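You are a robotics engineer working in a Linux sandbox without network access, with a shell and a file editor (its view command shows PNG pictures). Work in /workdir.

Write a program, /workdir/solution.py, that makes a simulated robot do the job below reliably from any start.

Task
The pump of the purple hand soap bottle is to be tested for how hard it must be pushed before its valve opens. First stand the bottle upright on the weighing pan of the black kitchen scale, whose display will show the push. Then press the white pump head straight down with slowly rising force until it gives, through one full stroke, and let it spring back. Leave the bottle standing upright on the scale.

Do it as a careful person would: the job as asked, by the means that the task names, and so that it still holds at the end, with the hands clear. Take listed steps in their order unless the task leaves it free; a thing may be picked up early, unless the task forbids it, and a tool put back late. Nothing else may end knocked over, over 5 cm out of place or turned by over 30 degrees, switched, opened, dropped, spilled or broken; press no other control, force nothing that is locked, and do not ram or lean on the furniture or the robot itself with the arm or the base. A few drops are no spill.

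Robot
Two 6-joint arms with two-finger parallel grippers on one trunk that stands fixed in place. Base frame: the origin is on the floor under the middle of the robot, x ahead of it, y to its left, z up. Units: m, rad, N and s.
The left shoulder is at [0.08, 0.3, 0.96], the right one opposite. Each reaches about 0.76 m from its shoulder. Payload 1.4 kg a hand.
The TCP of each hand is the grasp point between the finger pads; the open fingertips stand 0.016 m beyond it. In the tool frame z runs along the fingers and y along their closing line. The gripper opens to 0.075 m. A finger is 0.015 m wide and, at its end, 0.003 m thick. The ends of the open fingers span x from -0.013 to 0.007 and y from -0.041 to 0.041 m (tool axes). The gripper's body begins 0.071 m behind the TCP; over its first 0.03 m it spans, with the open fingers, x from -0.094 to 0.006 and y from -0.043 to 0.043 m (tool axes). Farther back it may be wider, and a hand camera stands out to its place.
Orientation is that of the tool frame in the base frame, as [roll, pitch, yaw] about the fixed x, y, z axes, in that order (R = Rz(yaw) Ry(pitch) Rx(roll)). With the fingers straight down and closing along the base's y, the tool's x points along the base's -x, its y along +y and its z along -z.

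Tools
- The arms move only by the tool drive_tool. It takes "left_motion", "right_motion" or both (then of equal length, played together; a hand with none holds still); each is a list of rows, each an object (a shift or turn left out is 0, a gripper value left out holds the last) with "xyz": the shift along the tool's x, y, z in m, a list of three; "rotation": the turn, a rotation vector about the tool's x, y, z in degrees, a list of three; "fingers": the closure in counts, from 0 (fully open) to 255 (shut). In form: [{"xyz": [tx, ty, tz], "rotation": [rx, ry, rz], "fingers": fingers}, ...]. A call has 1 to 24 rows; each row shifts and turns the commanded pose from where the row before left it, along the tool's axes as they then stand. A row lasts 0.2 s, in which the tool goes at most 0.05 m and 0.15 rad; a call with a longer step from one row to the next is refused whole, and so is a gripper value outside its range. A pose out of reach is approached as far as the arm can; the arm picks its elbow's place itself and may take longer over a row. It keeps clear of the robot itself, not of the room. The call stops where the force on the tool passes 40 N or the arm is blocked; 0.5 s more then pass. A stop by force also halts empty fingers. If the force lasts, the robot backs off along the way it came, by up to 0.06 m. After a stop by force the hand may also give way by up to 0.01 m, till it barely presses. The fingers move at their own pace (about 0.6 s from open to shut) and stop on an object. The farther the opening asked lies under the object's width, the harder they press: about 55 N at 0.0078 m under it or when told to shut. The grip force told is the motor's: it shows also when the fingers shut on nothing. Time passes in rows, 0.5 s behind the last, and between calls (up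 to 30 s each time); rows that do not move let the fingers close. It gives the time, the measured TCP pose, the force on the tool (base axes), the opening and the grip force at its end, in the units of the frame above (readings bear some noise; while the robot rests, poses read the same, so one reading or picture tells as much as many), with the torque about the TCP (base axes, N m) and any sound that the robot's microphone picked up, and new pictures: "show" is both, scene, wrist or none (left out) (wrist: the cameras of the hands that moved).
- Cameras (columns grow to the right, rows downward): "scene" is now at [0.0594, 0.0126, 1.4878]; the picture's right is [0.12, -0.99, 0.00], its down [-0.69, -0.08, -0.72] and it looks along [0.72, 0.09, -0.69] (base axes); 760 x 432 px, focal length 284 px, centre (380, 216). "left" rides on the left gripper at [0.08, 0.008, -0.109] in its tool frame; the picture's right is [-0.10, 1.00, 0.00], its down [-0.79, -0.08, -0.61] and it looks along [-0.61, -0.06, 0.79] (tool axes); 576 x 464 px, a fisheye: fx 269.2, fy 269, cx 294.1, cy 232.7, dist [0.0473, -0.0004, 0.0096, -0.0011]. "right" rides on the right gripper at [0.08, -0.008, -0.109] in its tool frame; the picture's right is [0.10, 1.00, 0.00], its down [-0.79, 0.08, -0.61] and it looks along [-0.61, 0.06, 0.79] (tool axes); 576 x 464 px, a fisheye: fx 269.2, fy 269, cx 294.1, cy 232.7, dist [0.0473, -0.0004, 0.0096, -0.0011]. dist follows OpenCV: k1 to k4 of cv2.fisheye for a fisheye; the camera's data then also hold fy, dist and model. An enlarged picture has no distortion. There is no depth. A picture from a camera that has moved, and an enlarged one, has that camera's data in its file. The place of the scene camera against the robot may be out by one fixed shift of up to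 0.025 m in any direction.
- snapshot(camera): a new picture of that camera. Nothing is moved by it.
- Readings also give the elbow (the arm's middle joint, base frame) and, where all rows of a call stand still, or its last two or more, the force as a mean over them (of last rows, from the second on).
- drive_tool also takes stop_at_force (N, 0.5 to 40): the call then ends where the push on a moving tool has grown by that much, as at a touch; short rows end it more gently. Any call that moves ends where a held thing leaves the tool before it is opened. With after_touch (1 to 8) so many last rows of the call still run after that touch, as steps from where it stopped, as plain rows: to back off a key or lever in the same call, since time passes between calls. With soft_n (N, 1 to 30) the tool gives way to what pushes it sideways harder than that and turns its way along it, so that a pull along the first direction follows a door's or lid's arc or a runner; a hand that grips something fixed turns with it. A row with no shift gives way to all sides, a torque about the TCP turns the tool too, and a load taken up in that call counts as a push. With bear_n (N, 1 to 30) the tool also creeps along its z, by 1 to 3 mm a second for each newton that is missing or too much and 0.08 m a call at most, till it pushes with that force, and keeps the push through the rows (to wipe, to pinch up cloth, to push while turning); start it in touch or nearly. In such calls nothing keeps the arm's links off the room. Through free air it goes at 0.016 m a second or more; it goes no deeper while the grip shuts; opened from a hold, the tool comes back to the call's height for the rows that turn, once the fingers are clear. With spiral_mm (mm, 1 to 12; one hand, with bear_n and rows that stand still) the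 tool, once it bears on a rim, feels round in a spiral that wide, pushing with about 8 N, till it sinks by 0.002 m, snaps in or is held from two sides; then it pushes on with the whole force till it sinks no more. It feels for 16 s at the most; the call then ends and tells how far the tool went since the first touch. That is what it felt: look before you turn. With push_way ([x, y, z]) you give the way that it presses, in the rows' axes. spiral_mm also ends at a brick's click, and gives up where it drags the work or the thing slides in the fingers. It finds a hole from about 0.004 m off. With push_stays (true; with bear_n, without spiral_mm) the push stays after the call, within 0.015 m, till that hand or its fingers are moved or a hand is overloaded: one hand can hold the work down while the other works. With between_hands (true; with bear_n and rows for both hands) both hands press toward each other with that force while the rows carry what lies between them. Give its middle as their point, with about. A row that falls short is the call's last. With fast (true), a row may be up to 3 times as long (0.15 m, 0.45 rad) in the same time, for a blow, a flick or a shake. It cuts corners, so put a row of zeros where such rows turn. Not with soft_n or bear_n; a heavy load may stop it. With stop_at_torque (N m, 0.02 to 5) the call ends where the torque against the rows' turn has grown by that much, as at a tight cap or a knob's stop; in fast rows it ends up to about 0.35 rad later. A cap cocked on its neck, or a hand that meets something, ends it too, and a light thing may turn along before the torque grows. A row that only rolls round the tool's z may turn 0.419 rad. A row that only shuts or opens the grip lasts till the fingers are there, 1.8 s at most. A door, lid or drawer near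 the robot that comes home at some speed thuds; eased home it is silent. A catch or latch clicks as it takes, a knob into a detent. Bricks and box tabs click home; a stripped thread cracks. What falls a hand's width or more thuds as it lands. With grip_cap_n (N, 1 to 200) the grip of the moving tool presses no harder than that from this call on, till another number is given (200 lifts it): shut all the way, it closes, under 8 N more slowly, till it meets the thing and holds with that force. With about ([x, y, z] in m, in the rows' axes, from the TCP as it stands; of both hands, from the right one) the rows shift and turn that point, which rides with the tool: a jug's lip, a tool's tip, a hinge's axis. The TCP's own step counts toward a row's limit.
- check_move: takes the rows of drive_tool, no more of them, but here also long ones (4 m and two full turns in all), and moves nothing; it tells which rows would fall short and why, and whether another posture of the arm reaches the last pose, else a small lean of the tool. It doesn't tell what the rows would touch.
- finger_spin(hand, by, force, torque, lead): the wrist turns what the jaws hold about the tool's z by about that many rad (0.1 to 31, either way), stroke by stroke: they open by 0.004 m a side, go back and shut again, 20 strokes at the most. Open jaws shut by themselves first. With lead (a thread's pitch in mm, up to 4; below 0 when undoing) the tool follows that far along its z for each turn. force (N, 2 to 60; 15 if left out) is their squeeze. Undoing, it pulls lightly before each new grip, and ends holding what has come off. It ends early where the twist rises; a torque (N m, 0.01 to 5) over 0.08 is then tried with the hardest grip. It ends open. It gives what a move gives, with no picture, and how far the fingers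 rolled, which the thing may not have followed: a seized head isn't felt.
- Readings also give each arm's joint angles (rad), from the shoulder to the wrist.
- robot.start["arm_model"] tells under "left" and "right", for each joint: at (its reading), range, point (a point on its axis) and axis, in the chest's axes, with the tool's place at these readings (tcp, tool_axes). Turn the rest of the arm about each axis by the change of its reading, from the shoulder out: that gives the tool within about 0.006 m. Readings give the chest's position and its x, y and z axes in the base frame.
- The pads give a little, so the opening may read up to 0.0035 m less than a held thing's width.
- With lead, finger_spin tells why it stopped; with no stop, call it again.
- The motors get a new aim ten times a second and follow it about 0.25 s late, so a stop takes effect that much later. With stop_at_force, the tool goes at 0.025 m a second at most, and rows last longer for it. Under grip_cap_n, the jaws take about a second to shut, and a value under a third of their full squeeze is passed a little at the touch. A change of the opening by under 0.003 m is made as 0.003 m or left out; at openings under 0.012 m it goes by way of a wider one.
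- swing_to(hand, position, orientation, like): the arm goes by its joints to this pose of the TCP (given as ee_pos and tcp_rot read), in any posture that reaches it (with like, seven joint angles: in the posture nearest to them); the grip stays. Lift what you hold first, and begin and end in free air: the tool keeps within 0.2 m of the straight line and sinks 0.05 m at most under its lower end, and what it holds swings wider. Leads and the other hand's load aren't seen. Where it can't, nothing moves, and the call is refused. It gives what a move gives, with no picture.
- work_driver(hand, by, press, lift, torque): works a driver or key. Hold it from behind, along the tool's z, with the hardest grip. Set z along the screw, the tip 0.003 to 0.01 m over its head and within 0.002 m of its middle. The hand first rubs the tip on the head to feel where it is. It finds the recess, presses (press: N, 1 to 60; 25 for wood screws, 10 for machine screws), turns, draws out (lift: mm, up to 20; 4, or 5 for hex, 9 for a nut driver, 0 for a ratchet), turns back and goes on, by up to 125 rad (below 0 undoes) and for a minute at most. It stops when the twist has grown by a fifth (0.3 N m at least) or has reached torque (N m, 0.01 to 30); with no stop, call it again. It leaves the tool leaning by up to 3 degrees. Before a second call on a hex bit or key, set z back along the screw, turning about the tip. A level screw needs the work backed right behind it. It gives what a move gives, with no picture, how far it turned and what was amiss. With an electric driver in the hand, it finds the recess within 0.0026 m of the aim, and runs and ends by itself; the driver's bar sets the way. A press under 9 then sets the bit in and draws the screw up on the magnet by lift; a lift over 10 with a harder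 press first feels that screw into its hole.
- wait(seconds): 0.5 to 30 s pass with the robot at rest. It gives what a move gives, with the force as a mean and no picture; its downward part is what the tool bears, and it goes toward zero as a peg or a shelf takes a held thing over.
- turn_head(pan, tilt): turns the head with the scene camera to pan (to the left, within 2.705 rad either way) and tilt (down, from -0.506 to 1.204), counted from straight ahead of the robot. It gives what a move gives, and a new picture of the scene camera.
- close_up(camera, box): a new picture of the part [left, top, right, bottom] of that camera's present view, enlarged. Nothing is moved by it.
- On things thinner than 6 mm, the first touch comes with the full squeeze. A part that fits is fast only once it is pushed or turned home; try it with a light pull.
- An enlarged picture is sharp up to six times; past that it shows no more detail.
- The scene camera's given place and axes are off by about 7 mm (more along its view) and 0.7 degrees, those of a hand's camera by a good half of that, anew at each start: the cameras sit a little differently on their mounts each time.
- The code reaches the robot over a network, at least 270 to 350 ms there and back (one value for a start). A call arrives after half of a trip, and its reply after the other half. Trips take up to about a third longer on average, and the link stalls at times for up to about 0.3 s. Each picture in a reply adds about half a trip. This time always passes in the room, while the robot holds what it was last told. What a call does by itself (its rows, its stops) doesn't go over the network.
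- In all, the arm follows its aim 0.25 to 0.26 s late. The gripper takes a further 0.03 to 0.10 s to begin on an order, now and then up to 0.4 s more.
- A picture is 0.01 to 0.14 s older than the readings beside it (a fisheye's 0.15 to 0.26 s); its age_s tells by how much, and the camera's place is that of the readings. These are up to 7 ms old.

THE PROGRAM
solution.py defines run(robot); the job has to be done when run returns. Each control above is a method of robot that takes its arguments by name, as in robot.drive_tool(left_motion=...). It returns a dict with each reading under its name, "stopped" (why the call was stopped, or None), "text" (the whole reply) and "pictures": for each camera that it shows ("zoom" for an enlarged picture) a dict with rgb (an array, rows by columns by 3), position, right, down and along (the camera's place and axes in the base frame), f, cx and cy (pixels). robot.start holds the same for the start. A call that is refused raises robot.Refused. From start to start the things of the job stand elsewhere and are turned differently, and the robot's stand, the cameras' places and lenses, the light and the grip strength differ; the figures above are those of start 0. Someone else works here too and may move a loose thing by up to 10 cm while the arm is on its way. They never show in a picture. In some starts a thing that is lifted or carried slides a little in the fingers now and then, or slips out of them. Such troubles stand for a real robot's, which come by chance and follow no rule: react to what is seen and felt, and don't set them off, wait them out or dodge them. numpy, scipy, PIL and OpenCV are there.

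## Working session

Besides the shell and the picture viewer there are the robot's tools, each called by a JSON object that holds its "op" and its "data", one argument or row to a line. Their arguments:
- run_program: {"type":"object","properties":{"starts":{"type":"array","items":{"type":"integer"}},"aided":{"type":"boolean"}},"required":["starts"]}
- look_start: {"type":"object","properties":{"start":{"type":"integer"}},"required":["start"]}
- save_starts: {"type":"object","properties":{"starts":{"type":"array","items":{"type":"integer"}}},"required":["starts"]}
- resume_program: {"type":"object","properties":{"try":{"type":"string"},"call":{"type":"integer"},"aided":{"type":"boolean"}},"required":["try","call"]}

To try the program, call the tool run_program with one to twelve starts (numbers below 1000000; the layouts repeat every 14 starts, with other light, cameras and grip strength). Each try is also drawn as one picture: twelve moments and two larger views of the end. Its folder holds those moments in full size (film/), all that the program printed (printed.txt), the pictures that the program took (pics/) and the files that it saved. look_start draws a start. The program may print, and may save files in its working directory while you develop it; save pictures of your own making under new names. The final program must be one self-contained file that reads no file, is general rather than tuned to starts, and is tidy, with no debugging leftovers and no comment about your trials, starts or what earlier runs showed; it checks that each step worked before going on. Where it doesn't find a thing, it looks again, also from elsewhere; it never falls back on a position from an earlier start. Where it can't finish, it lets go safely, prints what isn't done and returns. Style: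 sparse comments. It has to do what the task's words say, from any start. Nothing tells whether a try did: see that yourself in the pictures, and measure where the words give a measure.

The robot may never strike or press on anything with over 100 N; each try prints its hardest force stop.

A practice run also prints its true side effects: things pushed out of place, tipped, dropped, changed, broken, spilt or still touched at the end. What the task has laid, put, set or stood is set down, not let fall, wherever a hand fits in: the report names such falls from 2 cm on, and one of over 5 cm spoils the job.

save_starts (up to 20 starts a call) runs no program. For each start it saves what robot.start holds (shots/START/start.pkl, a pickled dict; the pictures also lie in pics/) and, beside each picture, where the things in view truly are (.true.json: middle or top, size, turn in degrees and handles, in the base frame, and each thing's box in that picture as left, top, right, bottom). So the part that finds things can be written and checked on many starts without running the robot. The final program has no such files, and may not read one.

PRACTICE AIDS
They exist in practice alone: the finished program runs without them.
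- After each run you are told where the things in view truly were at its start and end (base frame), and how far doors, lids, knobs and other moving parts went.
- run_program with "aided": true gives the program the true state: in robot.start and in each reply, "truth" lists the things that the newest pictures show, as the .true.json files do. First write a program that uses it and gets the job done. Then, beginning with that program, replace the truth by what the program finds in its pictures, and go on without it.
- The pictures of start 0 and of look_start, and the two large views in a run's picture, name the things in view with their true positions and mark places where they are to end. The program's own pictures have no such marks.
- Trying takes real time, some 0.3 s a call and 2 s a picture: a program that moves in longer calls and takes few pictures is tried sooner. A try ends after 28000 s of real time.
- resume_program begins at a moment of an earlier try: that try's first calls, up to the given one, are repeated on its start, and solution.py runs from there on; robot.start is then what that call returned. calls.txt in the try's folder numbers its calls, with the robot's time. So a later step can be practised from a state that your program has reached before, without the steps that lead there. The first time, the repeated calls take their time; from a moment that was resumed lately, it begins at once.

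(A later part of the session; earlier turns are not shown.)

{"op": "run_program", "data": {
  "starts": [56,57,58,59,60,61,62,63,64,65,66,67]
}}

```text
start 56: the program ran to its end; ended at 178 s after 128 calls; force stops 0; side effects: none; picture: runs/044_start56/film.png
truly, at the start (base frame, m): hand soap bottle middle [0.6, -0.145, 0.997], turned -90.0 degrees; kitchen scale pan top [0.618, 0.075, 0.932], turned -90.0 degrees; soap pump middle [0.603, -0.153, 1.121], slid to -0.0 (shut 0.0, open 0.013); disposal switch middle [0.318, -0.32, 0.78], turned to -6.0 degrees (shut -6.0, open 6.0); kitchen scale tare button middle [0.514, 0.02, 0.933], slid to -0.0 (shut 0.0, open 0.002); kitchen scale middle [0.6, 0.075, 0.923], turned -90.0 degrees; spray button middle [0.664, -0.533, 1.156], slid to -0.0 (shut 0.0, open 0.003)
truly, at the end (base frame, m): hand soap bottle middle [0.619, 0.078, 1.015], turned -71.0 degrees; kitchen scale pan top [0.618, 0.075, 0.932], turned -90.0 degrees; soap pump middle [0.624, 0.072, 1.139], slid to -0.0 (shut 0.0, open 0.013); disposal switch middle [0.318, -0.32, 0.78], turned to -6.0 degrees (shut -6.0, open 6.0); spray button middle [0.664, -0.533, 1.156], slid to -0.0 (shut 0.0, open 0.003); spray head middle [0.683, -0.544, 1.15], slid to -0.0 (shut 0.0, open 0.07)
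truly, parts that move: soap pump slides from 0 (shut) to 13 (open) mm: -0 at the start, -0 to 13 on the way, -0 at the end; disposal switch turns from -6 (shut) to 6 (open) degrees: -6 at the start, -6 to -6 on the way, -6 at the end; kitchen scale tare button slides from 0 (shut) to 2 (open) mm: -0 at the start, -0 to -0 on the way, -0 at the end; spray button slides from 0 (shut) to 3 (open) mm: -0 at the start, -0 to -0 on the way, -0 at the end; spray head slides from 0 (shut) to 70 (open) mm: -0 at the start, -0 to -0 on the way, -0 at the end
Done

start 57: the program ran to its end; ended at 241 s after 174 calls; force stops 0; side effects: none; picture: runs/044_start57/film.png
truly, at the start (base frame, m): hand soap bottle middle [0.712, -0.08, 0.997], turned -90.0 degrees; kitchen scale pan top [0.73, 0.14, 0.932], turned -90.0 degrees; soap pump middle [0.715, -0.088, 1.121], slid to -0.0 (shut 0.0, open 0.013); disposal switch middle [0.368, -0.37, 0.78], turned to -6.0 degrees (shut -6.0, open 6.0); left base unit door middle [0.384, 0.331, 0.521], turned to 0.0 degrees (shut 0.0, open 108.0); kitchen scale tare button middle [0.626, 0.085, 0.933], slid to -0.0 (shut 0.0, open 0.002)
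truly, at the end (base frame, m): hand soap bottle middle [0.731, 0.14, 1.015], turned -64.0 degrees; kitchen scale pan top [0.73, 0.14, 0.932], turned -90.0 degrees; soap pump middle [0.737, 0.135, 1.139], slid to -0.0 (shut 0.0, open 0.013); disposal switch middle [0.368, -0.37, 0.78], turned to -6.0 degrees (shut -6.0, open 6.0)
truly, parts that move: soap pump slides from 0 (shut) to 13 (open) mm: -0 at the start, -0 to 13 on the way, -0 at the end; disposal switch turns from -6 (shut) to 6 (open) degrees: -6 at the start, -6 to -6 on the way, -6 at the end; left base unit door turns from 0 (shut) to 108 (open) degrees: 0 at the start, 0 to 0 on the way, 0 at the end; kitchen scale tare button slides from 0 (shut) to 2 (open) mm: -0 at the start, -0 to -0 on the way, -0 at the end
Done

start 58: the program ran to its end; ended at 175 s after 128 calls; force stops 0; side effects: none; picture: runs/044_start58/film.png
truly, at the start (base frame, m): hand soap bottle middle [0.43, -0.13, 0.997], turned -90.0 degrees; kitchen scale pan top [0.448, 0.09, 0.932], turned -90.0 degrees; soap pump middle [0.433, -0.138, 1.121], slid to -0.0 (shut 0.0, open 0.013); kitchen scale middle [0.43, 0.09, 0.923], turned -90.0 degrees; disposal switch middle [0.318, -0.42, 0.78], turned to -6.0 degrees (shut -6.0, open 6.0); kitchen scale tare button middle [0.344, 0.035, 0.933], slid to -0.0 (shut 0.0, open 0.002); soap pump collar middle [0.43, -0.13, 1.009], turned -90.0 degrees
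truly, at the end (base frame, m): hand soap bottle middle [0.449, 0.095, 1.015], turned -69.0 degrees; kitchen scale pan top [0.448, 0.09, 0.932], turned -90.0 degrees; soap pump middle [0.455, 0.089, 1.139], slid to -0.0 (shut 0.0, open 0.013); soap pump collar middle [0.449, 0.095, 1.027], turned -69.0 degrees; disposal switch middle [0.318, -0.42, 0.78], turned to -6.0 degrees (shut -6.0, open 6.0); kitchen scale middle [0.43, 0.09, 0.923], turned -90.0 degrees; spray button middle [0.664, -0.633, 1.156], slid to -0.0 (shut 0.0, open 0.003); kitchen scale tare button middle [0.344, 0.035, 0.933], slid to -0.0 (shut 0.0, open 0.002); spray head middle [0.683, -0.644, 1.15], slid to -0.0 (shut 0.0, open 0.07)
truly, parts that move: soap pump slides from 0 (shut) to 13 (open) mm: -0 at the start, -0 to 13 on the way, -0 at the end; disposal switch turns from -6 (shut) to 6 (open) degrees: -6 at the start, -6 to -6 on the way, -6 at the end; kitchen scale tare button slides from 0 (shut) to 2 (open) mm: -0 at the start, -0 to -0 on the way, -0 at the end; spray button slides from 0 (shut) to 3 (open) mm: -0 at the start, -0 to -0 on the way, -0 at the end; spray head slides from 0 (shut) to 70 (open) mm: -0 at the start, -0 to -0 on the way, -0 at the end
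Done

start 59: the program ran to its end; ended at 163 s after 134 calls; force stops 0; side effects: none; picture: runs/044_start59/film.png
truly, at the start (base frame, m): hand soap bottle middle [0.6, 0.13, 0.997], turned -90.0 degrees; kitchen scale pan top [0.618, 0.35, 0.932], turned -90.0 degrees; soap pump middle [0.603, 0.122, 1.121], slid to -0.0 (shut 0.0, open 0.013); kitchen scale tare button middle [0.514, 0.295, 0.933], slid to -0.0 (shut 0.0, open 0.002); disposal switch middle [0.318, -0.32, 0.78], turned to -6.0 degrees (shut -6.0, open 6.0); kitchen scale middle [0.6, 0.35, 0.923], turned -90.0 degrees; soap pump collar middle [0.6, 0.13, 1.009], turned -90.0 degrees
truly, at the end (base frame, m): hand soap bottle middle [0.612, 0.34, 1.015], turned -67.0 degrees; kitchen scale pan top [0.618, 0.35, 0.932], turned -90.0 degrees; soap pump middle [0.618, 0.334, 1.139], slid to -0.0 (shut 0.0, open 0.013); kitchen scale tare button middle [0.514, 0.295, 0.933], slid to -0.0 (shut 0.0, open 0.002); soap pump collar middle [0.612, 0.34, 1.027], turned -67.0 degrees; disposal switch middle [0.318, -0.32, 0.78], turned to -6.0 degrees (shut -6.0, open 6.0); spray button middle [0.664, -0.533, 1.156], slid to -0.0 (shut 0.0, open 0.003); kitchen scale middle [0.6, 0.35, 0.923], turned -90.0 degrees; spray head middle [0.683, -0.544, 1.15], slid to -0.0 (shut 0.0, open 0.07)
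truly, parts that move: soap pump slides from 0 (shut) to 13 (open) mm: -0 at the start, -0 to 13 on the way, -0 at the end; kitchen scale tare button slides from 0 (shut) to 2 (open) mm: -0 at the start, -0 to -0 on the way, -0 at the end; disposal switch turns from -6 (shut) to 6 (open) degrees: -6 at the start, -6 to -6 on the way, -6 at the end; spray head slides from 0 (shut) to 70 (open) mm: -0 at the start, -0 to -0 on the way, -0 at the end; spray button slides from 0 (shut) to 3 (open) mm: -0 at the start, -0 to -0 on the way, -0 at the end
Done

start 60: the program ran to its end; ended at 168 s after 124 calls; force stops 0; side effects: none; picture: runs/044_start60/film.png
truly, at the start (base frame, m): hand soap bottle middle [0.6, 0.019, 0.997], turned -90.0 degrees; kitchen scale pan top [0.618, 0.239, 0.932], turned -90.0 degrees; soap pump middle [0.603, 0.011, 1.121], slid to -0.0 (shut 0.0, open 0.013); kitchen scale tare button middle [0.514, 0.184, 0.933], slid to -0.0 (shut 0.0, open 0.002); disposal switch middle [0.318, -0.42, 0.78], turned to -6.0 degrees (shut -6.0, open 6.0); kitchen scale middle [0.6, 0.239, 0.923], turned -90.0 degrees; soap pump collar middle [0.6, 0.019, 1.009], turned -90.0 degrees
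truly, at the end (base frame, m): hand soap bottle middle [0.606, 0.234, 1.015], turned -67.0 degrees; kitchen scale pan top [0.618, 0.239, 0.932], turned -90.0 degrees; soap pump middle [0.611, 0.228, 1.139], slid to -0.0 (shut 0.0, open 0.013); soap pump collar middle [0.606, 0.234, 1.027], turned -67.0 degrees; kitchen scale tare button middle [0.514, 0.184, 0.933], slid to -0.0 (shut 0.0, open 0.002); disposal switch middle [0.318, -0.42, 0.78], turned to -6.0 degrees (shut -6.0, open 6.0); kitchen scale middle [0.6, 0.239, 0.923], turned -90.0 degrees; spray button middle [0.664, -0.633, 1.156], slid to -0.0 (shut 0.0, open 0.003); spray head middle [0.683, -0.644, 1.15], slid to -0.0 (shut 0.0, open 0.07)
truly, parts that move: soap pump slides from 0 (shut) to 13 (open) mm: -0 at the start, -0 to 13 on the way, -0 at the end; kitchen scale tare button slides from 0 (shut) to 2 (open) mm: -0 at the start, -0 to -0 on the way, -0 at the end; disposal switch turns from -6 (shut) to 6 (open) degrees: -6 at the start, -6 to -6 on the way, -6 at the end; spray button slides from 0 (shut) to 3 (open) mm: -0 at the start, -0 to -0 on the way, -0 at the end; spray head slides from 0 (shut) to 70 (open) mm: -0 at the start, -0 to -0 on the way, -0 at the end
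Done

start 61: the program ran to its end; ended at 172 s after 129 calls; force stops 0; side effects: none; picture: runs/044_start61/film.png
truly, at the start (base frame, m): hand soap bottle middle [0.542, -0.13, 0.997], turned -90.0 degrees; kitchen scale pan top [0.56, 0.09, 0.932], turned -90.0 degrees; soap pump middle [0.545, -0.138, 1.121], slid to -0.0 (shut 0.0, open 0.013); disposal switch middle [0.368, -0.42, 0.78], turned to -6.0 degrees (shut -6.0, open 6.0); kitchen scale tare button middle [0.456, 0.035, 0.933], slid to -0.0 (shut 0.0, open 0.002); kitchen scale middle [0.542, 0.09, 0.923], turned -90.0 degrees; left base unit door middle [0.384, 0.281, 0.521], turned to 0.0 degrees (shut 0.0, open 108.0); soap pump collar middle [0.542, -0.13, 1.009], turned -90.0 degrees
truly, at the end (base frame, m): hand soap bottle middle [0.56, 0.1, 1.015], turned -71.0 degrees; kitchen scale pan top [0.56, 0.09, 0.932], turned -90.0 degrees; soap pump middle [0.565, 0.094, 1.139], slid to -0.0 (shut 0.0, open 0.013); disposal switch middle [0.368, -0.42, 0.78], turned to -6.0 degrees (shut -6.0, open 6.0); soap pump collar middle [0.56, 0.1, 1.027], turned -71.0 degrees
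truly, parts that move: soap pump slides from 0 (shut) to 13 (open) mm: -0 at the start, -0 to 13 on the way, -0 at the end; disposal switch turns from -6 (shut) to 6 (open) degrees: -6 at the start, -6 to -6 on the way, -6 at the end; kitchen scale tare button slides from 0 (shut) to 2 (open) mm: -0 at the start, -0 to -0 on the way, -0 at the end; left base unit door turns from 0 (shut) to 108 (open) degrees: 0 at the start, 0 to 0 on the way, 0 at the end
Done

start 62: the program ran to its end; ended at 174 s after 131 calls; force stops 0; side effects: none; picture: runs/044_start62/film.png
truly, at the start (base frame, m): hand soap bottle middle [0.6, 0.097, 0.997], turned -90.0 degrees; kitchen scale pan top [0.618, 0.317, 0.932], turned -90.0 degrees; soap pump middle [0.603, 0.089, 1.121], slid to -0.0 (shut 0.0, open 0.013); kitchen scale tare button middle [0.514, 0.262, 0.933], slid to -0.0 (shut 0.0, open 0.002); disposal switch middle [0.318, -0.37, 0.78], turned to -6.0 degrees (shut -6.0, open 6.0); kitchen scale middle [0.6, 0.317, 0.923], turned -90.0 degrees; soap pump collar middle [0.6, 0.097, 1.009], turned -90.0 degrees
truly, at the end (base frame, m): hand soap bottle middle [0.625, 0.31, 1.015], turned -67.0 degrees; kitchen scale pan top [0.618, 0.317, 0.932], turned -90.0 degrees; soap pump middle [0.631, 0.304, 1.139], slid to -0.0 (shut 0.0, open 0.013); kitchen scale tare button middle [0.514, 0.262, 0.933], slid to -0.0 (shut 0.0, open 0.002); soap pump collar middle [0.625, 0.31, 1.027], turned -67.0 degrees; disposal switch middle [0.318, -0.37, 0.78], turned to -6.0 degrees (shut -6.0, open 6.0); kitchen scale middle [0.6, 0.317, 0.923], turned -90.0 degrees; spray button middle [0.664, -0.583, 1.156], slid to -0.0 (shut 0.0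, open 0.003); spray head middle [0.683, -0.594, 1.15], slid to -0.0 (shut 0.0, open 0.07)
truly, parts that move: soap pump slides from 0 (shut) to 13 (open) mm: -0 at the start, -0 to 13 on the way, -0 at the end; kitchen scale tare button slides from 0 (shut) to 2 (open) mm: -0 at the start, -0 to -0 on the way, -0 at the end; disposal switch turns from -6 (shut) to 6 (open) degrees: -6 at the start, -6 to -6 on the way, -6 at the end; spray button slides from 0 (shut) to 3 (open) mm: -0 at the start, -0 to -0 on the way, -0 at the end; spray head slides from 0 (shut) to 70 (open) mm: -0 at the start, -0 to -0 on the way, -0 at the end
Done

start 63: the program ran to its end; ended at 234 s after 176 calls; force stops 0; side effects: none; picture: runs/044_start63/film.png
truly, at the start (base frame, m): hand soap bottle middle [0.699, -0.13, 0.997], turned -90.0 degrees; kitchen scale pan top [0.717, 0.09, 0.932], turned -90.0 degrees; soap pump middle [0.702, -0.138, 1.121], slid to -0.0 (shut 0.0, open 0.013); disposal switch middle [0.368, -0.42, 0.78], turned to -6.0 degrees (shut -6.0, open 6.0); left base unit door middle [0.384, 0.281, 0.521], turned to 0.0 degrees (shut 0.0, open 108.0)
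truly, at the end (base frame, m): hand soap bottle middle [0.719, 0.087, 1.015], turned -66.0 degrees; kitchen scale pan top [0.717, 0.09, 0.932], turned -90.0 degrees; soap pump middle [0.724, 0.081, 1.139], slid to -0.0 (shut 0.0, open 0.013); disposal switch middle [0.368, -0.42, 0.78], turned to -6.0 degrees (shut -6.0, open 6.0)
truly, parts that move: soap pump slides from 0 (shut) to 13 (open) mm: -0 at the start, -0 to 13 on the way, -0 at the end; disposal switch turns from -6 (shut) to 6 (open) degrees: -6 at the start, -6 to -6 on the way, -6 at the end; left base unit door turns from 0 (shut) to 108 (open) degrees: 0 at the start, 0 to 0 on the way, 0 at the end; kitchen scale tare button slides from 0 (shut) to 2 (open) mm: -0 at the start, -0 to -0 on the way, -0 at the end
Done

start 64: the program ran to its end; ended at 178 s after 132 calls; force stops 0; side effects: none; picture: runs/044_start64/film.png
truly, at the start (base frame, m): hand soap bottle middle [0.6, -0.203, 0.997], turned -90.0 degrees; kitchen scale pan top [0.618, 0.017, 0.932], turned -90.0 degrees; soap pump middle [0.603, -0.211, 1.121], slid to -0.0 (shut 0.0, open 0.013); disposal switch middle [0.318, -0.42, 0.78], turned to -6.0 degrees (shut -6.0, open 6.0); kitchen scale tare button middle [0.514, -0.038, 0.933], slid to -0.0 (shut 0.0, open 0.002); kitchen scale middle [0.6, 0.017, 0.923], turned -90.0 degrees; soap pump collar middle [0.6, -0.203, 1.009], turned -90.0 degrees
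truly, at the end (base frame, m): hand soap bottle middle [0.616, 0.011, 1.015], turned -71.0 degrees; kitchen scale pan top [0.618, 0.017, 0.932], turned -90.0 degrees; soap pump middle [0.621, 0.004, 1.139], slid to -0.0 (shut 0.0, open 0.013); disposal switch middle [0.318, -0.42, 0.78], turned to -6.0 degrees (shut -6.0, open 6.0); spray button middle [0.664, -0.633, 1.156], slid to -0.0 (shut 0.0, open 0.003); spray head middle [0.683, -0.644, 1.15], slid to -0.0 (shut 0.0, open 0.07)
truly, parts that move: soap pump slides from 0 (shut) to 13 (open) mm: -0 at the start, -0 to 13 on the way, -0 at the end; disposal switch turns from -6 (shut) to 6 (open) degrees: -6 at the start, -6 to -6 on the way, -6 at the end; kitchen scale tare button slides from 0 (shut) to 2 (open) mm: -0 at the start, -0 to -0 on the way, -0 at the end; spray button slides from 0 (shut) to 3 (open) mm: -0 at the start, -0 to -0 on the way, -0 at the end; spray head slides from 0 (shut) to 70 (open) mm: -0 at the start, -0 to -0 on the way, -0 at the end
Done

start 65: the program ran to its end; ended at 169 s after 124 calls; force stops 0; side effects: none; picture: runs/044_start65/film.png
truly, at the start (base frame, m): hand soap bottle middle [0.502, -0.08, 0.997], turned -90.0 degrees; kitchen scale pan top [0.52, 0.14, 0.932], turned -90.0 degrees; soap pump middle [0.505, -0.088, 1.121], slid to -0.0 (shut 0.0, open 0.013); kitchen scale tare button middle [0.416, 0.085, 0.933], slid to -0.0 (shut 0.0, open 0.002); kitchen scale middle [0.502, 0.14, 0.923], turned -90.0 degrees; disposal switch middle [0.318, -0.37, 0.78], turned to -6.0 degrees (shut -6.0, open 6.0); soap pump collar middle [0.502, -0.08, 1.009], turned -90.0 degrees
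truly, at the end (base frame, m): hand soap bottle middle [0.516, 0.134, 1.015], turned -69.0 degrees; kitchen scale pan top [0.52, 0.14, 0.932], turned -90.0 degrees; soap pump middle [0.521, 0.128, 1.139], slid to -0.0 (shut 0.0, open 0.013); disposal switch middle [0.318, -0.37, 0.78], turned to -6.0 degrees (shut -6.0, open 6.0); soap pump collar middle [0.516, 0.134, 1.027], turned -69.0 degrees; kitchen scale middle [0.502, 0.14, 0.923], turned -90.0 degrees; spray button middle [0.664, -0.583, 1.156], slid to -0.0 (shut 0.0, open 0.003); kitchen scale tare button middle [0.416, 0.085, 0.933], slid to -0.0 (shut 0.0, open 0.002); spray head middle [0.683, -0.594, 1.15], slid to -0.0 (shut 0.0, open 0.07)
truly, parts that move: soap pump slides from 0 (shut) to 13 (open) mm: -0 at the start, -0 to 13 on the way, -0 at the end; kitchen scale tare button slides from 0 (shut) to 2 (open) mm: -0 at the start, -0 to -0 on the way, -0 at the end; disposal switch turns from -6 (shut) to 6 (open) degrees: -6 at the start, -6 to -6 on the way, -6 at the end; spray button slides from 0 (shut) to 3 (open) mm: -0 at the start, -0 to -0 on the way, -0 at the end; spray head slides from 0 (shut) to 70 (open) mm: -0 at the start, -0 to -0 on the way, -0 at the end
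Done

start 66: the program ran to its end; ended at 169 s after 125 calls; force stops 0; side effects: none; picture: runs/044_start66/film.png
truly, at the start (base frame, m): hand soap bottle middle [0.6, 0.052, 0.997], turned -90.0 degrees; kitchen scale pan top [0.618, 0.272, 0.932], turned -90.0 degrees; soap pump middle [0.603, 0.044, 1.121], slid to -0.0 (shut 0.0, open 0.013); kitchen scale tare button middle [0.514, 0.217, 0.933], slid to -0.0 (shut 0.0, open 0.002); disposal switch middle [0.318, -0.42, 0.78], turned to -6.0 degrees (shut -6.0, open 6.0); kitchen scale middle [0.6, 0.272, 0.923], turned -90.0 degrees; soap pump collar middle [0.6, 0.052, 1.009], turned -90.0 degrees
truly, at the end (base frame, m): hand soap bottle middle [0.617, 0.274, 1.015], turned -68.0 degrees; kitchen scale pan top [0.618, 0.272, 0.932], turned -90.0 degrees; soap pump middle [0.622, 0.268, 1.139], slid to -0.0 (shut 0.0, open 0.013); soap pump collar middle [0.617, 0.274, 1.027], turned -68.0 degrees; kitchen scale tare button middle [0.514, 0.217, 0.933], slid to -0.0 (shut 0.0, open 0.002); disposal switch middle [0.318, -0.42, 0.78], turned to -6.0 degrees (shut -6.0, open 6.0); kitchen scale middle [0.6, 0.272, 0.923], turned -90.0 degrees; spray button middle [0.664, -0.633, 1.156], slid to -0.0 (shut 0.0, open 0.003)
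truly, parts that move: soap pump slides from 0 (shut) to 13 (open) mm: -0 at the start, -0 to 13 on the way, -0 at the end; kitchen scale tare button slides from 0 (shut) to 2 (open) mm: -0 at the start, -0 to -0 on the way, -0 at the end; disposal switch turns from -6 (shut) to 6 (open) degrees: -6 at the start, -6 to -6 on the way, -6 at the end; spray button slides from 0 (shut) to 3 (open) mm: -0 at the start, -0 to -0 on the way, -0 at the end
Done

start 67: the program ran to its end; ended at 170 s after 130 calls; force stops 0; side effects: none; picture: runs/044_start67/film.png
truly, at the start (base frame, m): hand soap bottle middle [0.542, -0.08, 0.997], turned -90.0 degrees; kitchen scale pan top [0.56, 0.14, 0.932], turned -90.0 degrees; soap pump middle [0.545, -0.088, 1.121], slid to -0.0 (shut 0.0, open 0.013); disposal switch middle [0.368, -0.37, 0.78], turned to -6.0 degrees (shut -6.0, open 6.0); kitchen scale tare button middle [0.456, 0.085, 0.933], slid to -0.0 (shut 0.0, open 0.002); kitchen scale middle [0.542, 0.14, 0.923], turned -90.0 degrees; left base unit door middle [0.384, 0.331, 0.521], turned to 0.0 degrees (shut 0.0, open 108.0); soap pump collar middle [0.542, -0.08, 1.009], turned -90.0 degrees
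truly, at the end (base frame, m): hand soap bottle middle [0.55, 0.138, 1.015], turned -69.0 degrees; kitchen scale pan top [0.56, 0.14, 0.932], turned -90.0 degrees; soap pump middle [0.556, 0.132, 1.139], slid to -0.0 (shut 0.0, open 0.013); soap pump collar middle [0.55, 0.138, 1.027], turned -69.0 degrees; disposal switch middle [0.368, -0.37, 0.78], turned to -6.0 degrees (shut -6.0, open 6.0); kitchen scale tare button middle [0.456, 0.085, 0.933], slid to -0.0 (shut 0.0, open 0.002); kitchen scale middle [0.542, 0.14, 0.923], turned -90.0 degrees
truly, parts that move: soap pump slides from 0 (shut) to 13 (open) mm: -0 at the start, -0 to 13 on the way, -0 at the end; disposal switch turns from -6 (shut) to 6 (open) degrees: -6 at the start, -6 to -6 on the way, -6 at the end; kitchen scale tare button slides from 0 (shut) to 2 (open) mm: -0 at the start, -0 to -0 on the way, -0 at the end; left base unit door turns from 0 (shut) to 108 (open) degrees: 0 at the start, 0 to 0 on the way, 0 at the end
Done
```

```bash
cd /workdir; ls runs/044_start61/film runs/044_start61/pics | tr '\n' ' ' | cut -c1-1500; python3 - <<'E'
from PIL import Image, ImageDraw
import glob
fs=sorted(glob.glob('runs/044_start61/film/*.png'))[-6:]
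zs=sorted(glob.glob('runs/044_start61/pics/*zoom*.png'))
zs=[zs[i] for i in (-12,-10,-7,-5,-3,-1)]
W=Image.new('RGB',(6*260,260+330))
for k,f in enumerate(fs):
    im=Image.open(f).convert('RGB'); print(f,im.size)
    w,h=im.size; c=im.crop((int(w*0.36),int(h*0.27),int(w*0.54),int(h*0.67))).resize((260,330),Image.LANCZOS)
    ImageDraw.Draw(c).text((2,2),f.split('/')[-1],fill='yellow'); W.paste(c,(260*k,0))
for k,f in enumerate(zs):
    c=Image.open(f).convert('RGB').resize((260,260)).rotate(180); ImageDraw.Draw(c).text((2,2),f.split('/')[-1],fill='yellow'); W.paste(c,(260*k,330))
W.save('dev/check61.png')
E
```

```text
runs/044_start61/film: 00_0s.png 01_18s.png 02_30s.png 03_42s.png 04_58s.png 05_74s.png 06_87s.png 07_100s.png 08_118s.png 09_133s.png 10_157s.png 11_172s.png  runs/044_start61/pics: 000_left.json 000_left.png 000_right.json 000_right.png 000_scene.json 000_scene.png 009_scene.json 009_scene.png 010_right.json 010_right.png 013_scene.json 013_scene.png 014_zoom.json 014_zoom.png 019_zoom.json 019_zoom.png 021_zoom.json 021_zoom.png 024_zoom.json 024_zoom.png 026_zoom.json 026_zoom.png 031_zoom.json 031_zoom.png 032_scene.json 032_scene.png 041_zoom.json 041_zoom.png 043_zoom.json 043_zoom.png 050_scene.json 050_scene.png 064_scene.json 064_scene.png 065_left.json 065_left.png 068_scene.json 068_scene.png 069_zoom.json 069_zoom.png 074_zoom.json 074_zoom.png 078_zoom.json 078_zoom.png 080_zoom.json 080_zoom.png 082_zoom.json 082_zoom.png 085_zoom.json 085_zoom.png 090_zoom.json 090_zoom.png 095_zoom.json 095_zoom.png 100_zoom.json 100_zoom.png 104_zoom.json 104_zoom.png 109_zoom.json 109_zoom.png 113_zoom.json 113_zoom.png 118_zoom.json 118_zoom.png 122_zoom.json 122_zoom.png 127_zoom.json 127_zoom.png 145_zoom.json 145_zoom.png 146_zoom.json 146_zoom.png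 152_scene.json 152_scene.png 
runs/044_start61/film/06_87s.png (640, 400)
runs/044_start61/film/07_100s.png (640, 400)
runs/044_start61/film/08_118s.png (640, 400)
runs/044_start61/film/09_133s.png (640, 400)
runs/044_start61/film/10_157s.png (640, 400)
runs/044_start61/film/11_172s.png (640, 400)
```

View /workdir/dev/check61.png

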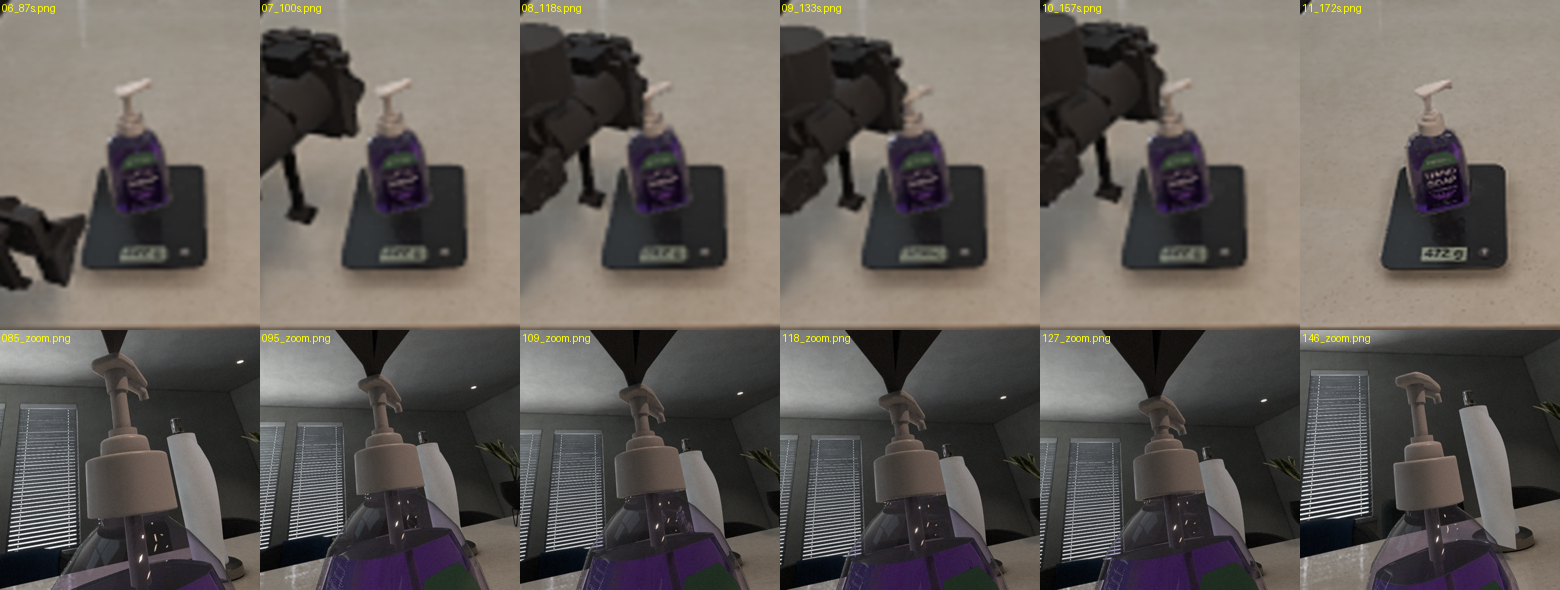

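{"op": "run_program", "data": {
  "starts": [68,69,170,271,372,473,574,675,776,877,978,1079]
}}

```text
start 68: the program ran to its end; ended at 240 s after 175 calls; force stops 0; side effects: none; picture: runs/045_start68/film.png
truly, at the start (base frame, m): hand soap bottle middle [0.667, -0.18, 0.997], turned -90.0 degrees; kitchen scale pan top [0.685, 0.04, 0.932], turned -90.0 degrees; soap pump middle [0.67, -0.188, 1.121], slid to -0.0 (shut 0.0, open 0.013); disposal switch middle [0.318, -0.47, 0.78], turned to -6.0 degrees (shut -6.0, open 6.0); kitchen scale tare button middle [0.581, -0.015, 0.933], slid to -0.0 (shut 0.0, open 0.002)
truly, at the end (base frame, m): hand soap bottle middle [0.689, 0.039, 1.015], turned -38.0 degrees; kitchen scale pan top [0.685, 0.04, 0.932], turned -90.0 degrees; soap pump middle [0.696, 0.036, 1.139], slid to -0.0 (shut 0.0, open 0.013); disposal switch middle [0.318, -0.47, 0.78], turned to -6.0 degrees (shut -6.0, open 6.0); spray button middle [0.664, -0.683, 1.156], slid to -0.0 (shut 0.0, open 0.003)
truly, parts that move: soap pump slides from 0 (shut) to 13 (open) mm: -0 at the start, -0 to 13 on the way, -0 at the end; disposal switch turns from -6 (shut) to 6 (open) degrees: -6 at the start, -6 to -6 on the way, -6 at the end; kitchen scale tare button slides from 0 (shut) to 2 (open) mm: -0 at the start, -0 to -0 on the way, -0 at the end; spray button slides from 0 (shut) to 3 (open) mm: -0 at the start, -0 to -0 on the way, -0 at the end
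Done

start 69: the program ran to its end; ended at 168 s after 131 calls; force stops 0; side effects: none; picture: runs/045_start69/film.png
truly, at the start (base frame, m): hand soap bottle middle [0.667, -0.18, 0.997], turned -90.0 degrees; kitchen scale pan top [0.685, 0.04, 0.932], turned -90.0 degrees; soap pump middle [0.67, -0.188, 1.121], slid to -0.0 (shut 0.0, open 0.013); disposal switch middle [0.318, -0.47, 0.78], turned to -6.0 degrees (shut -6.0, open 6.0); kitchen scale tare button middle [0.581, -0.015, 0.933], slid to -0.0 (shut 0.0, open 0.002)
truly, at the end (base frame, m): hand soap bottle middle [0.69, 0.039, 1.015], turned -74.0 degrees; kitchen scale pan top [0.685, 0.04, 0.932], turned -90.0 degrees; soap pump middle [0.694, 0.032, 1.139], slid to -0.0 (shut 0.0, open 0.013); disposal switch middle [0.318, -0.47, 0.78], turned to -6.0 degrees (shut -6.0, open 6.0); spray button middle [0.664, -0.683, 1.156], slid to -0.0 (shut 0.0, open 0.003)
truly, parts that move: soap pump slides from 0 (shut) to 13 (open) mm: -0 at the start, -0 to 13 on the way, -0 at the end; disposal switch turns from -6 (shut) to 6 (open) degrees: -6 at the start, -6 to -6 on the way, -6 at the end; kitchen scale tare button slides from 0 (shut) to 2 (open) mm: -0 at the start, -0 to -0 on the way, -0 at the end; spray button slides from 0 (shut) to 3 (open) mm: -0 at the start, -0 to -0 on the way, -0 at the end
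Done

start 170: the program ran to its end; ended at 189 s after 141 calls; force stops 0; side effects: none; picture: runs/045_start170/film.png
truly, at the start (base frame, m): hand soap bottle middle [0.43, -0.13, 0.997], turned -90.0 degrees; kitchen scale pan top [0.448, 0.09, 0.932], turned -90.0 degrees; soap pump middle [0.433, -0.138, 1.121], slid to -0.0 (shut 0.0, open 0.013); kitchen scale middle [0.43, 0.09, 0.923], turned -90.0 degrees; disposal switch middle [0.318, -0.42, 0.78], turned to -6.0 degrees (shut -6.0, open 6.0); kitchen scale tare button middle [0.344, 0.035, 0.933], slid to -0.0 (shut 0.0, open 0.002); soap pump collar middle [0.43, -0.13, 1.009], turned -90.0 degrees
truly, at the end (base frame, m): hand soap bottle middle [0.453, 0.092, 1.015], turned -70.0 degrees; kitchen scale pan top [0.448, 0.09, 0.932], turned -90.0 degrees; soap pump middle [0.458, 0.085, 1.139], slid to -0.0 (shut 0.0, open 0.013); disposal switch middle [0.318, -0.42, 0.78], turned to -6.0 degrees (shut -6.0, open 6.0); soap pump collar middle [0.453, 0.092, 1.027], turned -70.0 degrees; kitchen scale middle [0.43, 0.09, 0.923], turned -90.0 degrees; spray button middle [0.664, -0.633, 1.156], slid to -0.0 (shut 0.0, open 0.003); kitchen scale tare button middle [0.344, 0.035, 0.933], slid to -0.0 (shut 0.0, open 0.002); spray head middle [0.683, -0.644, 1.15], slid to -0.0 (shut 0.0, open 0.07)
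truly, parts that move: soap pump slides from 0 (shut) to 13 (open) mm: -0 at the start, -0 to 13 on the way, -0 at the end; disposal switch turns from -6 (shut) to 6 (open) degrees: -6 at the start, -6 to -6 on the way, -6 at the end; kitchen scale tare button slides from 0 (shut) to 2 (open) mm: -0 at the start, -0 to -0 on the way, -0 at the end; spray button slides from 0 (shut) to 3 (open) mm: -0 at the start, -0 to -0 on the way, -0 at the end; spray head slides from 0 (shut) to 70 (open) mm: -0 at the start, -0 to -0 on the way, -0 at the end
Done

start 271: the program ran to its end; ended at 177 s after 139 calls; force stops 0; side effects: none; picture: runs/045_start271/film.png
truly, at the start (base frame, m): hand soap bottle middle [0.542, -0.13, 0.997], turned -90.0 degrees; kitchen scale pan top [0.56, 0.09, 0.932], turned -90.0 degrees; soap pump middle [0.545, -0.138, 1.121], slid to -0.0 (shut 0.0, open 0.013); disposal switch middle [0.368, -0.42, 0.78], turned to -6.0 degrees (shut -6.0, open 6.0); kitchen scale tare button middle [0.456, 0.035, 0.933], slid to -0.0 (shut 0.0, open 0.002); kitchen scale middle [0.542, 0.09, 0.923], turned -90.0 degrees; left base unit door middle [0.384, 0.281, 0.521], turned to 0.0 degrees (shut 0.0, open 108.0); soap pump collar middle [0.542, -0.13, 1.009], turned -90.0 degrees
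truly, at the end (base frame, m): hand soap bottle middle [0.565, 0.093, 1.015], turned -71.0 degrees; kitchen scale pan top [0.56, 0.09, 0.932], turned -90.0 degrees; soap pump middle [0.57, 0.086, 1.139], slid to -0.0 (shut 0.0, open 0.013); disposal switch middle [0.368, -0.42, 0.78], turned to -6.0 degrees (shut -6.0, open 6.0); soap pump collar middle [0.565, 0.093, 1.027], turned -71.0 degrees
truly, parts that move: soap pump slides from 0 (shut) to 13 (open) mm: -0 at the start, -0 to 13 on the way, -0 at the end; disposal switch turns from -6 (shut) to 6 (open) degrees: -6 at the start, -6 to -6 on the way, -6 at the end; kitchen scale tare button slides from 0 (shut) to 2 (open) mm: -0 at the start, -0 to -0 on the way, -0 at the end; left base unit door turns from 0 (shut) to 108 (open) degrees: 0 at the start, 0 to 0 on the way, 0 at the end
Done

start 372: the program ran to its end; ended at 161 s after 125 calls; force stops 0; side effects: none; picture: runs/045_start372/film.png
truly, at the start (base frame, m): hand soap bottle middle [0.6, -0.203, 0.997], turned -90.0 degrees; kitchen scale pan top [0.618, 0.017, 0.932], turned -90.0 degrees; soap pump middle [0.603, -0.211, 1.121], slid to -0.0 (shut 0.0, open 0.013); disposal switch middle [0.318, -0.42, 0.78], turned to -6.0 degrees (shut -6.0, open 6.0); kitchen scale tare button middle [0.514, -0.038, 0.933], slid to -0.0 (shut 0.0, open 0.002); kitchen scale middle [0.6, 0.017, 0.923], turned -90.0 degrees; soap pump collar middle [0.6, -0.203, 1.009], turned -90.0 degrees
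truly, at the end (base frame, m): hand soap bottle middle [0.615, 0.018, 1.015], turned -70.0 degrees; kitchen scale pan top [0.618, 0.017, 0.932], turned -90.0 degrees; soap pump middle [0.62, 0.012, 1.139], slid to -0.0 (shut 0.0, open 0.013); disposal switch middle [0.318, -0.42, 0.78], turned to -6.0 degrees (shut -6.0, open 6.0); spray button middle [0.664, -0.633, 1.156], slid to -0.0 (shut 0.0, open 0.003); spray head middle [0.683, -0.644, 1.15], slid to -0.0 (shut 0.0, open 0.07)
truly, parts that move: soap pump slides from 0 (shut) to 13 (open) mm: -0 at the start, -0 to 13 on the way, -0 at the end; disposal switch turns from -6 (shut) to 6 (open) degrees: -6 at the start, -6 to -6 on the way, -6 at the end; kitchen scale tare button slides from 0 (shut) to 2 (open) mm: -0 at the start, -0 to -0 on the way, -0 at the end; spray button slides from 0 (shut) to 3 (open) mm: -0 at the start, -0 to -0 on the way, -0 at the end; spray head slides from 0 (shut) to 70 (open) mm: -0 at the start, -0 to -0 on the way, -0 at the end
Done

start 473: the program ran to its end; ended at 167 s after 135 calls; force stops 0; side effects: none; picture: runs/045_start473/film.png
truly, at the start (base frame, m): hand soap bottle middle [0.542, -0.08, 0.997], turned -90.0 degrees; kitchen scale pan top [0.56, 0.14, 0.932], turned -90.0 degrees; soap pump middle [0.545, -0.088, 1.121], slid to -0.0 (shut 0.0, open 0.013); disposal switch middle [0.368, -0.37, 0.78], turned to -6.0 degrees (shut -6.0, open 6.0); kitchen scale tare button middle [0.456, 0.085, 0.933], slid to -0.0 (shut 0.0, open 0.002); kitchen scale middle [0.542, 0.14, 0.923], turned -90.0 degrees; left base unit door middle [0.384, 0.331, 0.521], turned to 0.0 degrees (shut 0.0, open 108.0); soap pump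 collar middle [0.542, -0.08, 1.009], turned -90.0 degrees
truly, at the end (base frame, m): hand soap bottle middle [0.552, 0.136, 1.015], turned -68.0 degrees; kitchen scale pan top [0.56, 0.14, 0.932], turned -90.0 degrees; soap pump middle [0.557, 0.13, 1.139], slid to -0.0 (shut 0.0, open 0.013); soap pump collar middle [0.552, 0.136, 1.027], turned -68.0 degrees; disposal switch middle [0.368, -0.37, 0.78], turned to -6.0 degrees (shut -6.0, open 6.0); kitchen scale tare button middle [0.456, 0.085, 0.933], slid to -0.0 (shut 0.0, open 0.002); kitchen scale middle [0.542, 0.14, 0.923], turned -90.0 degrees
truly, parts that move: soap pump slides from 0 (shut) to 13 (open) mm: -0 at the start, -0 to 13 on the way, -0 at the end; disposal switch turns from -6 (shut) to 6 (open) degrees: -6 at the start, -6 to -6 on the way, -6 at the end; kitchen scale tare button slides from 0 (shut) to 2 (open) mm: -0 at the start, -0 to -0 on the way, -0 at the end; left base unit door turns from 0 (shut) to 108 (open) degrees: 0 at the start, 0 to 0 on the way, 0 at the end
Done

start 574: the program ran to its end; ended at 170 s after 127 calls; force stops 0; side effects: none; picture: runs/045_start574/film.png
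truly, at the start (base frame, m): hand soap bottle middle [0.6, -0.145, 0.997], turned -90.0 degrees; kitchen scale pan top [0.618, 0.075, 0.932], turned -90.0 degrees; soap pump middle [0.603, -0.153, 1.121], slid to -0.0 (shut 0.0, open 0.013); disposal switch middle [0.318, -0.32, 0.78], turned to -6.0 degrees (shut -6.0, open 6.0); kitchen scale tare button middle [0.514, 0.02, 0.933], slid to -0.0 (shut 0.0, open 0.002); kitchen scale middle [0.6, 0.075, 0.923], turned -90.0 degrees; spray button middle [0.664, -0.533, 1.156], slid to -0.0 (shut 0.0, open 0.003)
truly, at the end (base frame, m): hand soap bottle middle [0.619, 0.077, 1.015], turned -71.0 degrees; kitchen scale pan top [0.618, 0.075, 0.932], turned -90.0 degrees; soap pump middle [0.624, 0.071, 1.139], slid to -0.0 (shut 0.0, open 0.013); disposal switch middle [0.318, -0.32, 0.78], turned to -6.0 degrees (shut -6.0, open 6.0); spray button middle [0.664, -0.533, 1.156], slid to -0.0 (shut 0.0, open 0.003); spray head middle [0.683, -0.544, 1.15], slid to -0.0 (shut 0.0, open 0.07)
truly, parts that move: soap pump slides from 0 (shut) to 13 (open) mm: -0 at the start, -0 to 13 on the way, -0 at the end; disposal switch turns from -6 (shut) to 6 (open) degrees: -6 at the start, -6 to -6 on the way, -6 at the end; kitchen scale tare button slides from 0 (shut) to 2 (open) mm: -0 at the start, -0 to -0 on the way, -0 at the end; spray button slides from 0 (shut) to 3 (open) mm: -0 at the start, -0 to -0 on the way, -0 at the end; spray head slides from 0 (shut) to 70 (open) mm: -0 at the start, -0 to -0 on the way, -0 at the end
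Done

start 675: the program ran to its end; ended at 167 s after 125 calls; force stops 0; side effects: none; picture: runs/045_start675/film.png
truly, at the start (base frame, m): hand soap bottle middle [0.6, 0.13, 0.997], turned -90.0 degrees; kitchen scale pan top [0.618, 0.35, 0.932], turned -90.0 degrees; soap pump middle [0.603, 0.122, 1.121], slid to -0.0 (shut 0.0, open 0.013); kitchen scale tare button middle [0.514, 0.295, 0.933], slid to -0.0 (shut 0.0, open 0.002); disposal switch middle [0.318, -0.32, 0.78], turned to -6.0 degrees (shut -6.0, open 6.0); kitchen scale middle [0.6, 0.35, 0.923], turned -90.0 degrees; soap pump collar middle [0.6, 0.13, 1.009], turned -90.0 degrees
truly, at the end (base frame, m): hand soap bottle middle [0.611, 0.348, 1.015], turned -67.0 degrees; kitchen scale pan top [0.618, 0.35, 0.932], turned -90.0 degrees; soap pump middle [0.617, 0.342, 1.139], slid to -0.0 (shut 0.0, open 0.013); kitchen scale tare button middle [0.514, 0.295, 0.933], slid to -0.0 (shut 0.0, open 0.002); soap pump collar middle [0.611, 0.348, 1.027], turned -67.0 degrees; disposal switch middle [0.318, -0.32, 0.78], turned to -6.0 degrees (shut -6.0, open 6.0); spray button middle [0.664, -0.533, 1.156], slid to -0.0 (shut 0.0, open 0.003); kitchen scale middle [0.6, 0.35, 0.923], turned -90.0 degrees; spray head middle [0.683, -0.544, 1.15], slid to -0.0 (shut 0.0, open 0.07)
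truly, parts that move: soap pump slides from 0 (shut) to 13 (open) mm: -0 at the start, -0 to 13 on the way, -0 at the end; kitchen scale tare button slides from 0 (shut) to 2 (open) mm: -0 at the start, -0 to -0 on the way, -0 at the end; disposal switch turns from -6 (shut) to 6 (open) degrees: -6 at the start, -6 to -6 on the way, -6 at the end; spray button slides from 0 (shut) to 3 (open) mm: -0 at the start, -0 to -0 on the way, -0 at the end; spray head slides from 0 (shut) to 70 (open) mm: -0 at the start, -0 to -0 on the way, -0 at the end
Done

start 776: the program ran to its end; ended at 277 s after 194 calls; force stops 0; side effects: none; picture: runs/045_start776/film.png
truly, at the start (base frame, m): hand soap bottle middle [0.6, 0.097, 0.997], turned -90.0 degrees; kitchen scale pan top [0.618, 0.317, 0.932], turned -90.0 degrees; soap pump middle [0.603, 0.089, 1.121], slid to -0.0 (shut 0.0, open 0.013); kitchen scale tare button middle [0.514, 0.262, 0.933], slid to -0.0 (shut 0.0, open 0.002); disposal switch middle [0.318, -0.37, 0.78], turned to -6.0 degrees (shut -6.0, open 6.0); kitchen scale middle [0.6, 0.317, 0.923], turned -90.0 degrees; soap pump collar middle [0.6, 0.097, 1.009], turned -90.0 degrees
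truly, at the end (base frame, m): hand soap bottle middle [0.622, 0.315, 1.015], turned -46.0 degrees; kitchen scale pan top [0.618, 0.317, 0.932], turned -90.0 degrees; soap pump middle [0.629, 0.312, 1.139], slid to -0.0 (shut 0.0, open 0.013); kitchen scale tare button middle [0.514, 0.262, 0.933], slid to -0.0 (shut 0.0, open 0.002); soap pump collar middle [0.622, 0.315, 1.027], turned -45.0 degrees; disposal switch middle [0.318, -0.37, 0.78], turned to -6.0 degrees (shut -6.0, open 6.0); kitchen scale middle [0.6, 0.317, 0.923], turned -90.0 degrees; spray button middle [0.664, -0.583, 1.156], slid to -0.0 (shut 0.0, open 0.003); spray head middle [0.683, -0.594, 1.15], slid to -0.0 (shut 0.0, open 0.07)
truly, parts that move: soap pump slides from 0 (shut) to 13 (open) mm: -0 at the start, -0 to 13 on the way, -0 at the end; kitchen scale tare button slides from 0 (shut) to 2 (open) mm: -0 at the start, -0 to -0 on the way, -0 at the end; disposal switch turns from -6 (shut) to 6 (open) degrees: -6 at the start, -6 to -6 on the way, -6 at the end; spray button slides from 0 (shut) to 3 (open) mm: -0 at the start, -0 to -0 on the way, -0 at the end; spray head slides from 0 (shut) to 70 (open) mm: -0 at the start, -0 to -0 on the way, -0 at the end
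Trouble: the left arm was stopped: stopped (left hand): the held thing left the tool; the commanded pose is now the measured one
Done

start 877: the program ran to its end; ended at 169 s after 127 calls; force stops 0; side effects: none; picture: runs/045_start877/film.png
truly, at the start (base frame, m): hand soap bottle middle [0.502, -0.08, 0.997], turned -90.0 degrees; kitchen scale pan top [0.52, 0.14, 0.932], turned -90.0 degrees; soap pump middle [0.505, -0.088, 1.121], slid to -0.0 (shut 0.0, open 0.013); kitchen scale tare button middle [0.416, 0.085, 0.933], slid to -0.0 (shut 0.0, open 0.002); kitchen scale middle [0.502, 0.14, 0.923], turned -90.0 degrees; disposal switch middle [0.318, -0.37, 0.78], turned to -6.0 degrees (shut -6.0, open 6.0); soap pump collar middle [0.502, -0.08, 1.009], turned -90.0 degrees
truly, at the end (base frame, m): hand soap bottle middle [0.514, 0.136, 1.015], turned -69.0 degrees; kitchen scale pan top [0.52, 0.14, 0.932], turned -90.0 degrees; soap pump middle [0.52, 0.13, 1.139], slid to -0.0 (shut 0.0, open 0.013); disposal switch middle [0.318, -0.37, 0.78], turned to -6.0 degrees (shut -6.0, open 6.0); soap pump collar middle [0.514, 0.136, 1.027], turned -69.0 degrees; kitchen scale middle [0.502, 0.14, 0.923], turned -90.0 degrees; spray button middle [0.664, -0.583, 1.156], slid to -0.0 (shut 0.0, open 0.003); kitchen scale tare button middle [0.416, 0.085, 0.933], slid to -0.0 (shut 0.0, open 0.002); spray head middle [0.683, -0.594, 1.15], slid to -0.0 (shut 0.0, open 0.07)
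truly, parts that move: soap pump slides from 0 (shut) to 13 (open) mm: -0 at the start, -0 to 13 on the way, -0 at the end; kitchen scale tare button slides from 0 (shut) to 2 (open) mm: -0 at the start, -0 to -0 on the way, -0 at the end; disposal switch turns from -6 (shut) to 6 (open) degrees: -6 at the start, -6 to -6 on the way, -6 at the end; spray button slides from 0 (shut) to 3 (open) mm: -0 at the start, -0 to -0 on the way, -0 at the end; spray head slides from 0 (shut) to 70 (open) mm: -0 at the start, -0 to -0 on the way, -0 at the end
Done

start 978: the program ran to its end; ended at 225 s after 161 calls; force stops 0; side effects: none; picture: runs/045_start978/film.png
truly, at the start (base frame, m): hand soap bottle middle [0.667, -0.18, 0.997], turned -90.0 degrees; kitchen scale pan top [0.685, 0.04, 0.932], turned -90.0 degrees; soap pump middle [0.67, -0.188, 1.121], slid to -0.0 (shut 0.0, open 0.013); disposal switch middle [0.318, -0.47, 0.78], turned to -6.0 degrees (shut -6.0, open 6.0); kitchen scale tare button middle [0.581, -0.015, 0.933], slid to -0.0 (shut 0.0, open 0.002)
truly, at the end (base frame, m): hand soap bottle middle [0.689, 0.042, 1.015], turned -67.0 degrees; kitchen scale pan top [0.685, 0.04, 0.932], turned -90.0 degrees; soap pump middle [0.694, 0.036, 1.139], slid to -0.0 (shut 0.0, open 0.013); disposal switch middle [0.318, -0.47, 0.78], turned to -6.0 degrees (shut -6.0, open 6.0); spray button middle [0.664, -0.683, 1.156], slid to -0.0 (shut 0.0, open 0.003)
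truly, parts that move: soap pump slides from 0 (shut) to 13 (open) mm: -0 at the start, -0 to 13 on the way, -0 at the end; disposal switch turns from -6 (shut) to 6 (open) degrees: -6 at the start, -6 to -6 on the way, -6 at the end; kitchen scale tare button slides from 0 (shut) to 2 (open) mm: -0 at the start, -0 to -0 on the way, -0 at the end; spray button slides from 0 (shut) to 3 (open) mm: -0 at the start, -0 to -0 on the way, -0 at the end
Done

start 1079: the program ran to its end; ended at 234 s after 175 calls; force stops 0; side effects: none; picture: runs/045_start1079/film.png
truly, at the start (base frame, m): hand soap bottle middle [0.712, -0.08, 0.997], turned -90.0 degrees; kitchen scale pan top [0.73, 0.14, 0.932], turned -90.0 degrees; soap pump middle [0.715, -0.088, 1.121], slid to -0.0 (shut 0.0, open 0.013); disposal switch middle [0.368, -0.37, 0.78], turned to -6.0 degrees (shut -6.0, open 6.0); left base unit door middle [0.384, 0.331, 0.521], turned to 0.0 degrees (shut 0.0, open 108.0); kitchen scale tare button middle [0.626, 0.085, 0.933], slid to -0.0 (shut 0.0, open 0.002)
truly, at the end (base frame, m): hand soap bottle middle [0.73, 0.138, 1.015], turned -64.0 degrees; kitchen scale pan top [0.73, 0.14, 0.932], turned -90.0 degrees; soap pump middle [0.735, 0.133, 1.139], slid to -0.0 (shut 0.0, open 0.013); disposal switch middle [0.368, -0.37, 0.78], turned to -6.0 degrees (shut -6.0, open 6.0)
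truly, parts that move: soap pump slides from 0 (shut) to 13 (open) mm: -0 at the start, -0 to 13 on the way, -0 at the end; disposal switch turns from -6 (shut) to 6 (open) degrees: -6 at the start, -6 to -6 on the way, -6 at the end; left base unit door turns from 0 (shut) to 108 (open) degrees: 0 at the start, 0 to 0 on the way, 0 at the end; kitchen scale tare button slides from 0 (shut) to 2 (open) mm: -0 at the start, -0 to -0 on the way, -0 at the end
Done
```

```bash
cd /workdir; for d in runs/044_* runs/045_*; do echo -n "$(basename $d | cut -d_ -f2):$(grep -c turn_head $d/calls.txt) "; done; echo; python3 - <<'E'
from PIL import Image, ImageDraw
import glob,re
W=Image.new('RGB',(7*220,3*220))
for r,s in enumerate((68,776,978)):
    d=f'runs/045_start{s}'
    fs=sorted(glob.glob(d+'/pics/*_zoom.png')+glob.glob(d+'/pics/*_scene.png'))
    sc=[i for i,f in enumerate(fs) if 'scene' in f]
    k=sc[3]   # the look at the scale just before the first lift
    for c,f in enumerate(fs[k-1:k+6]):
        im=Image.open(f).convert('RGB')
        im=im.rotate(180) if 'zoom' in f else im.crop((240,60,520,340))
        im=im.resize((220,220)); ImageDraw.Draw(im).text((2,2),f'{s} '+f.split('/')[-1],fill='yellow'); W.paste(im,(220*c,220*r))
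W.save('dev/slides.png')
E
```

```text
start56:3 start57:4 start58:3 start59:3 start60:3 start61:3 start62:3 start63:4 start64:3 start65:3 start66:3 start67:3 start1079:4 start170:3 start271:3 start372:3 start473:3 start574:3 start675:3 start68:4 start69:3 start776:5 start877:3 start978:4 
```

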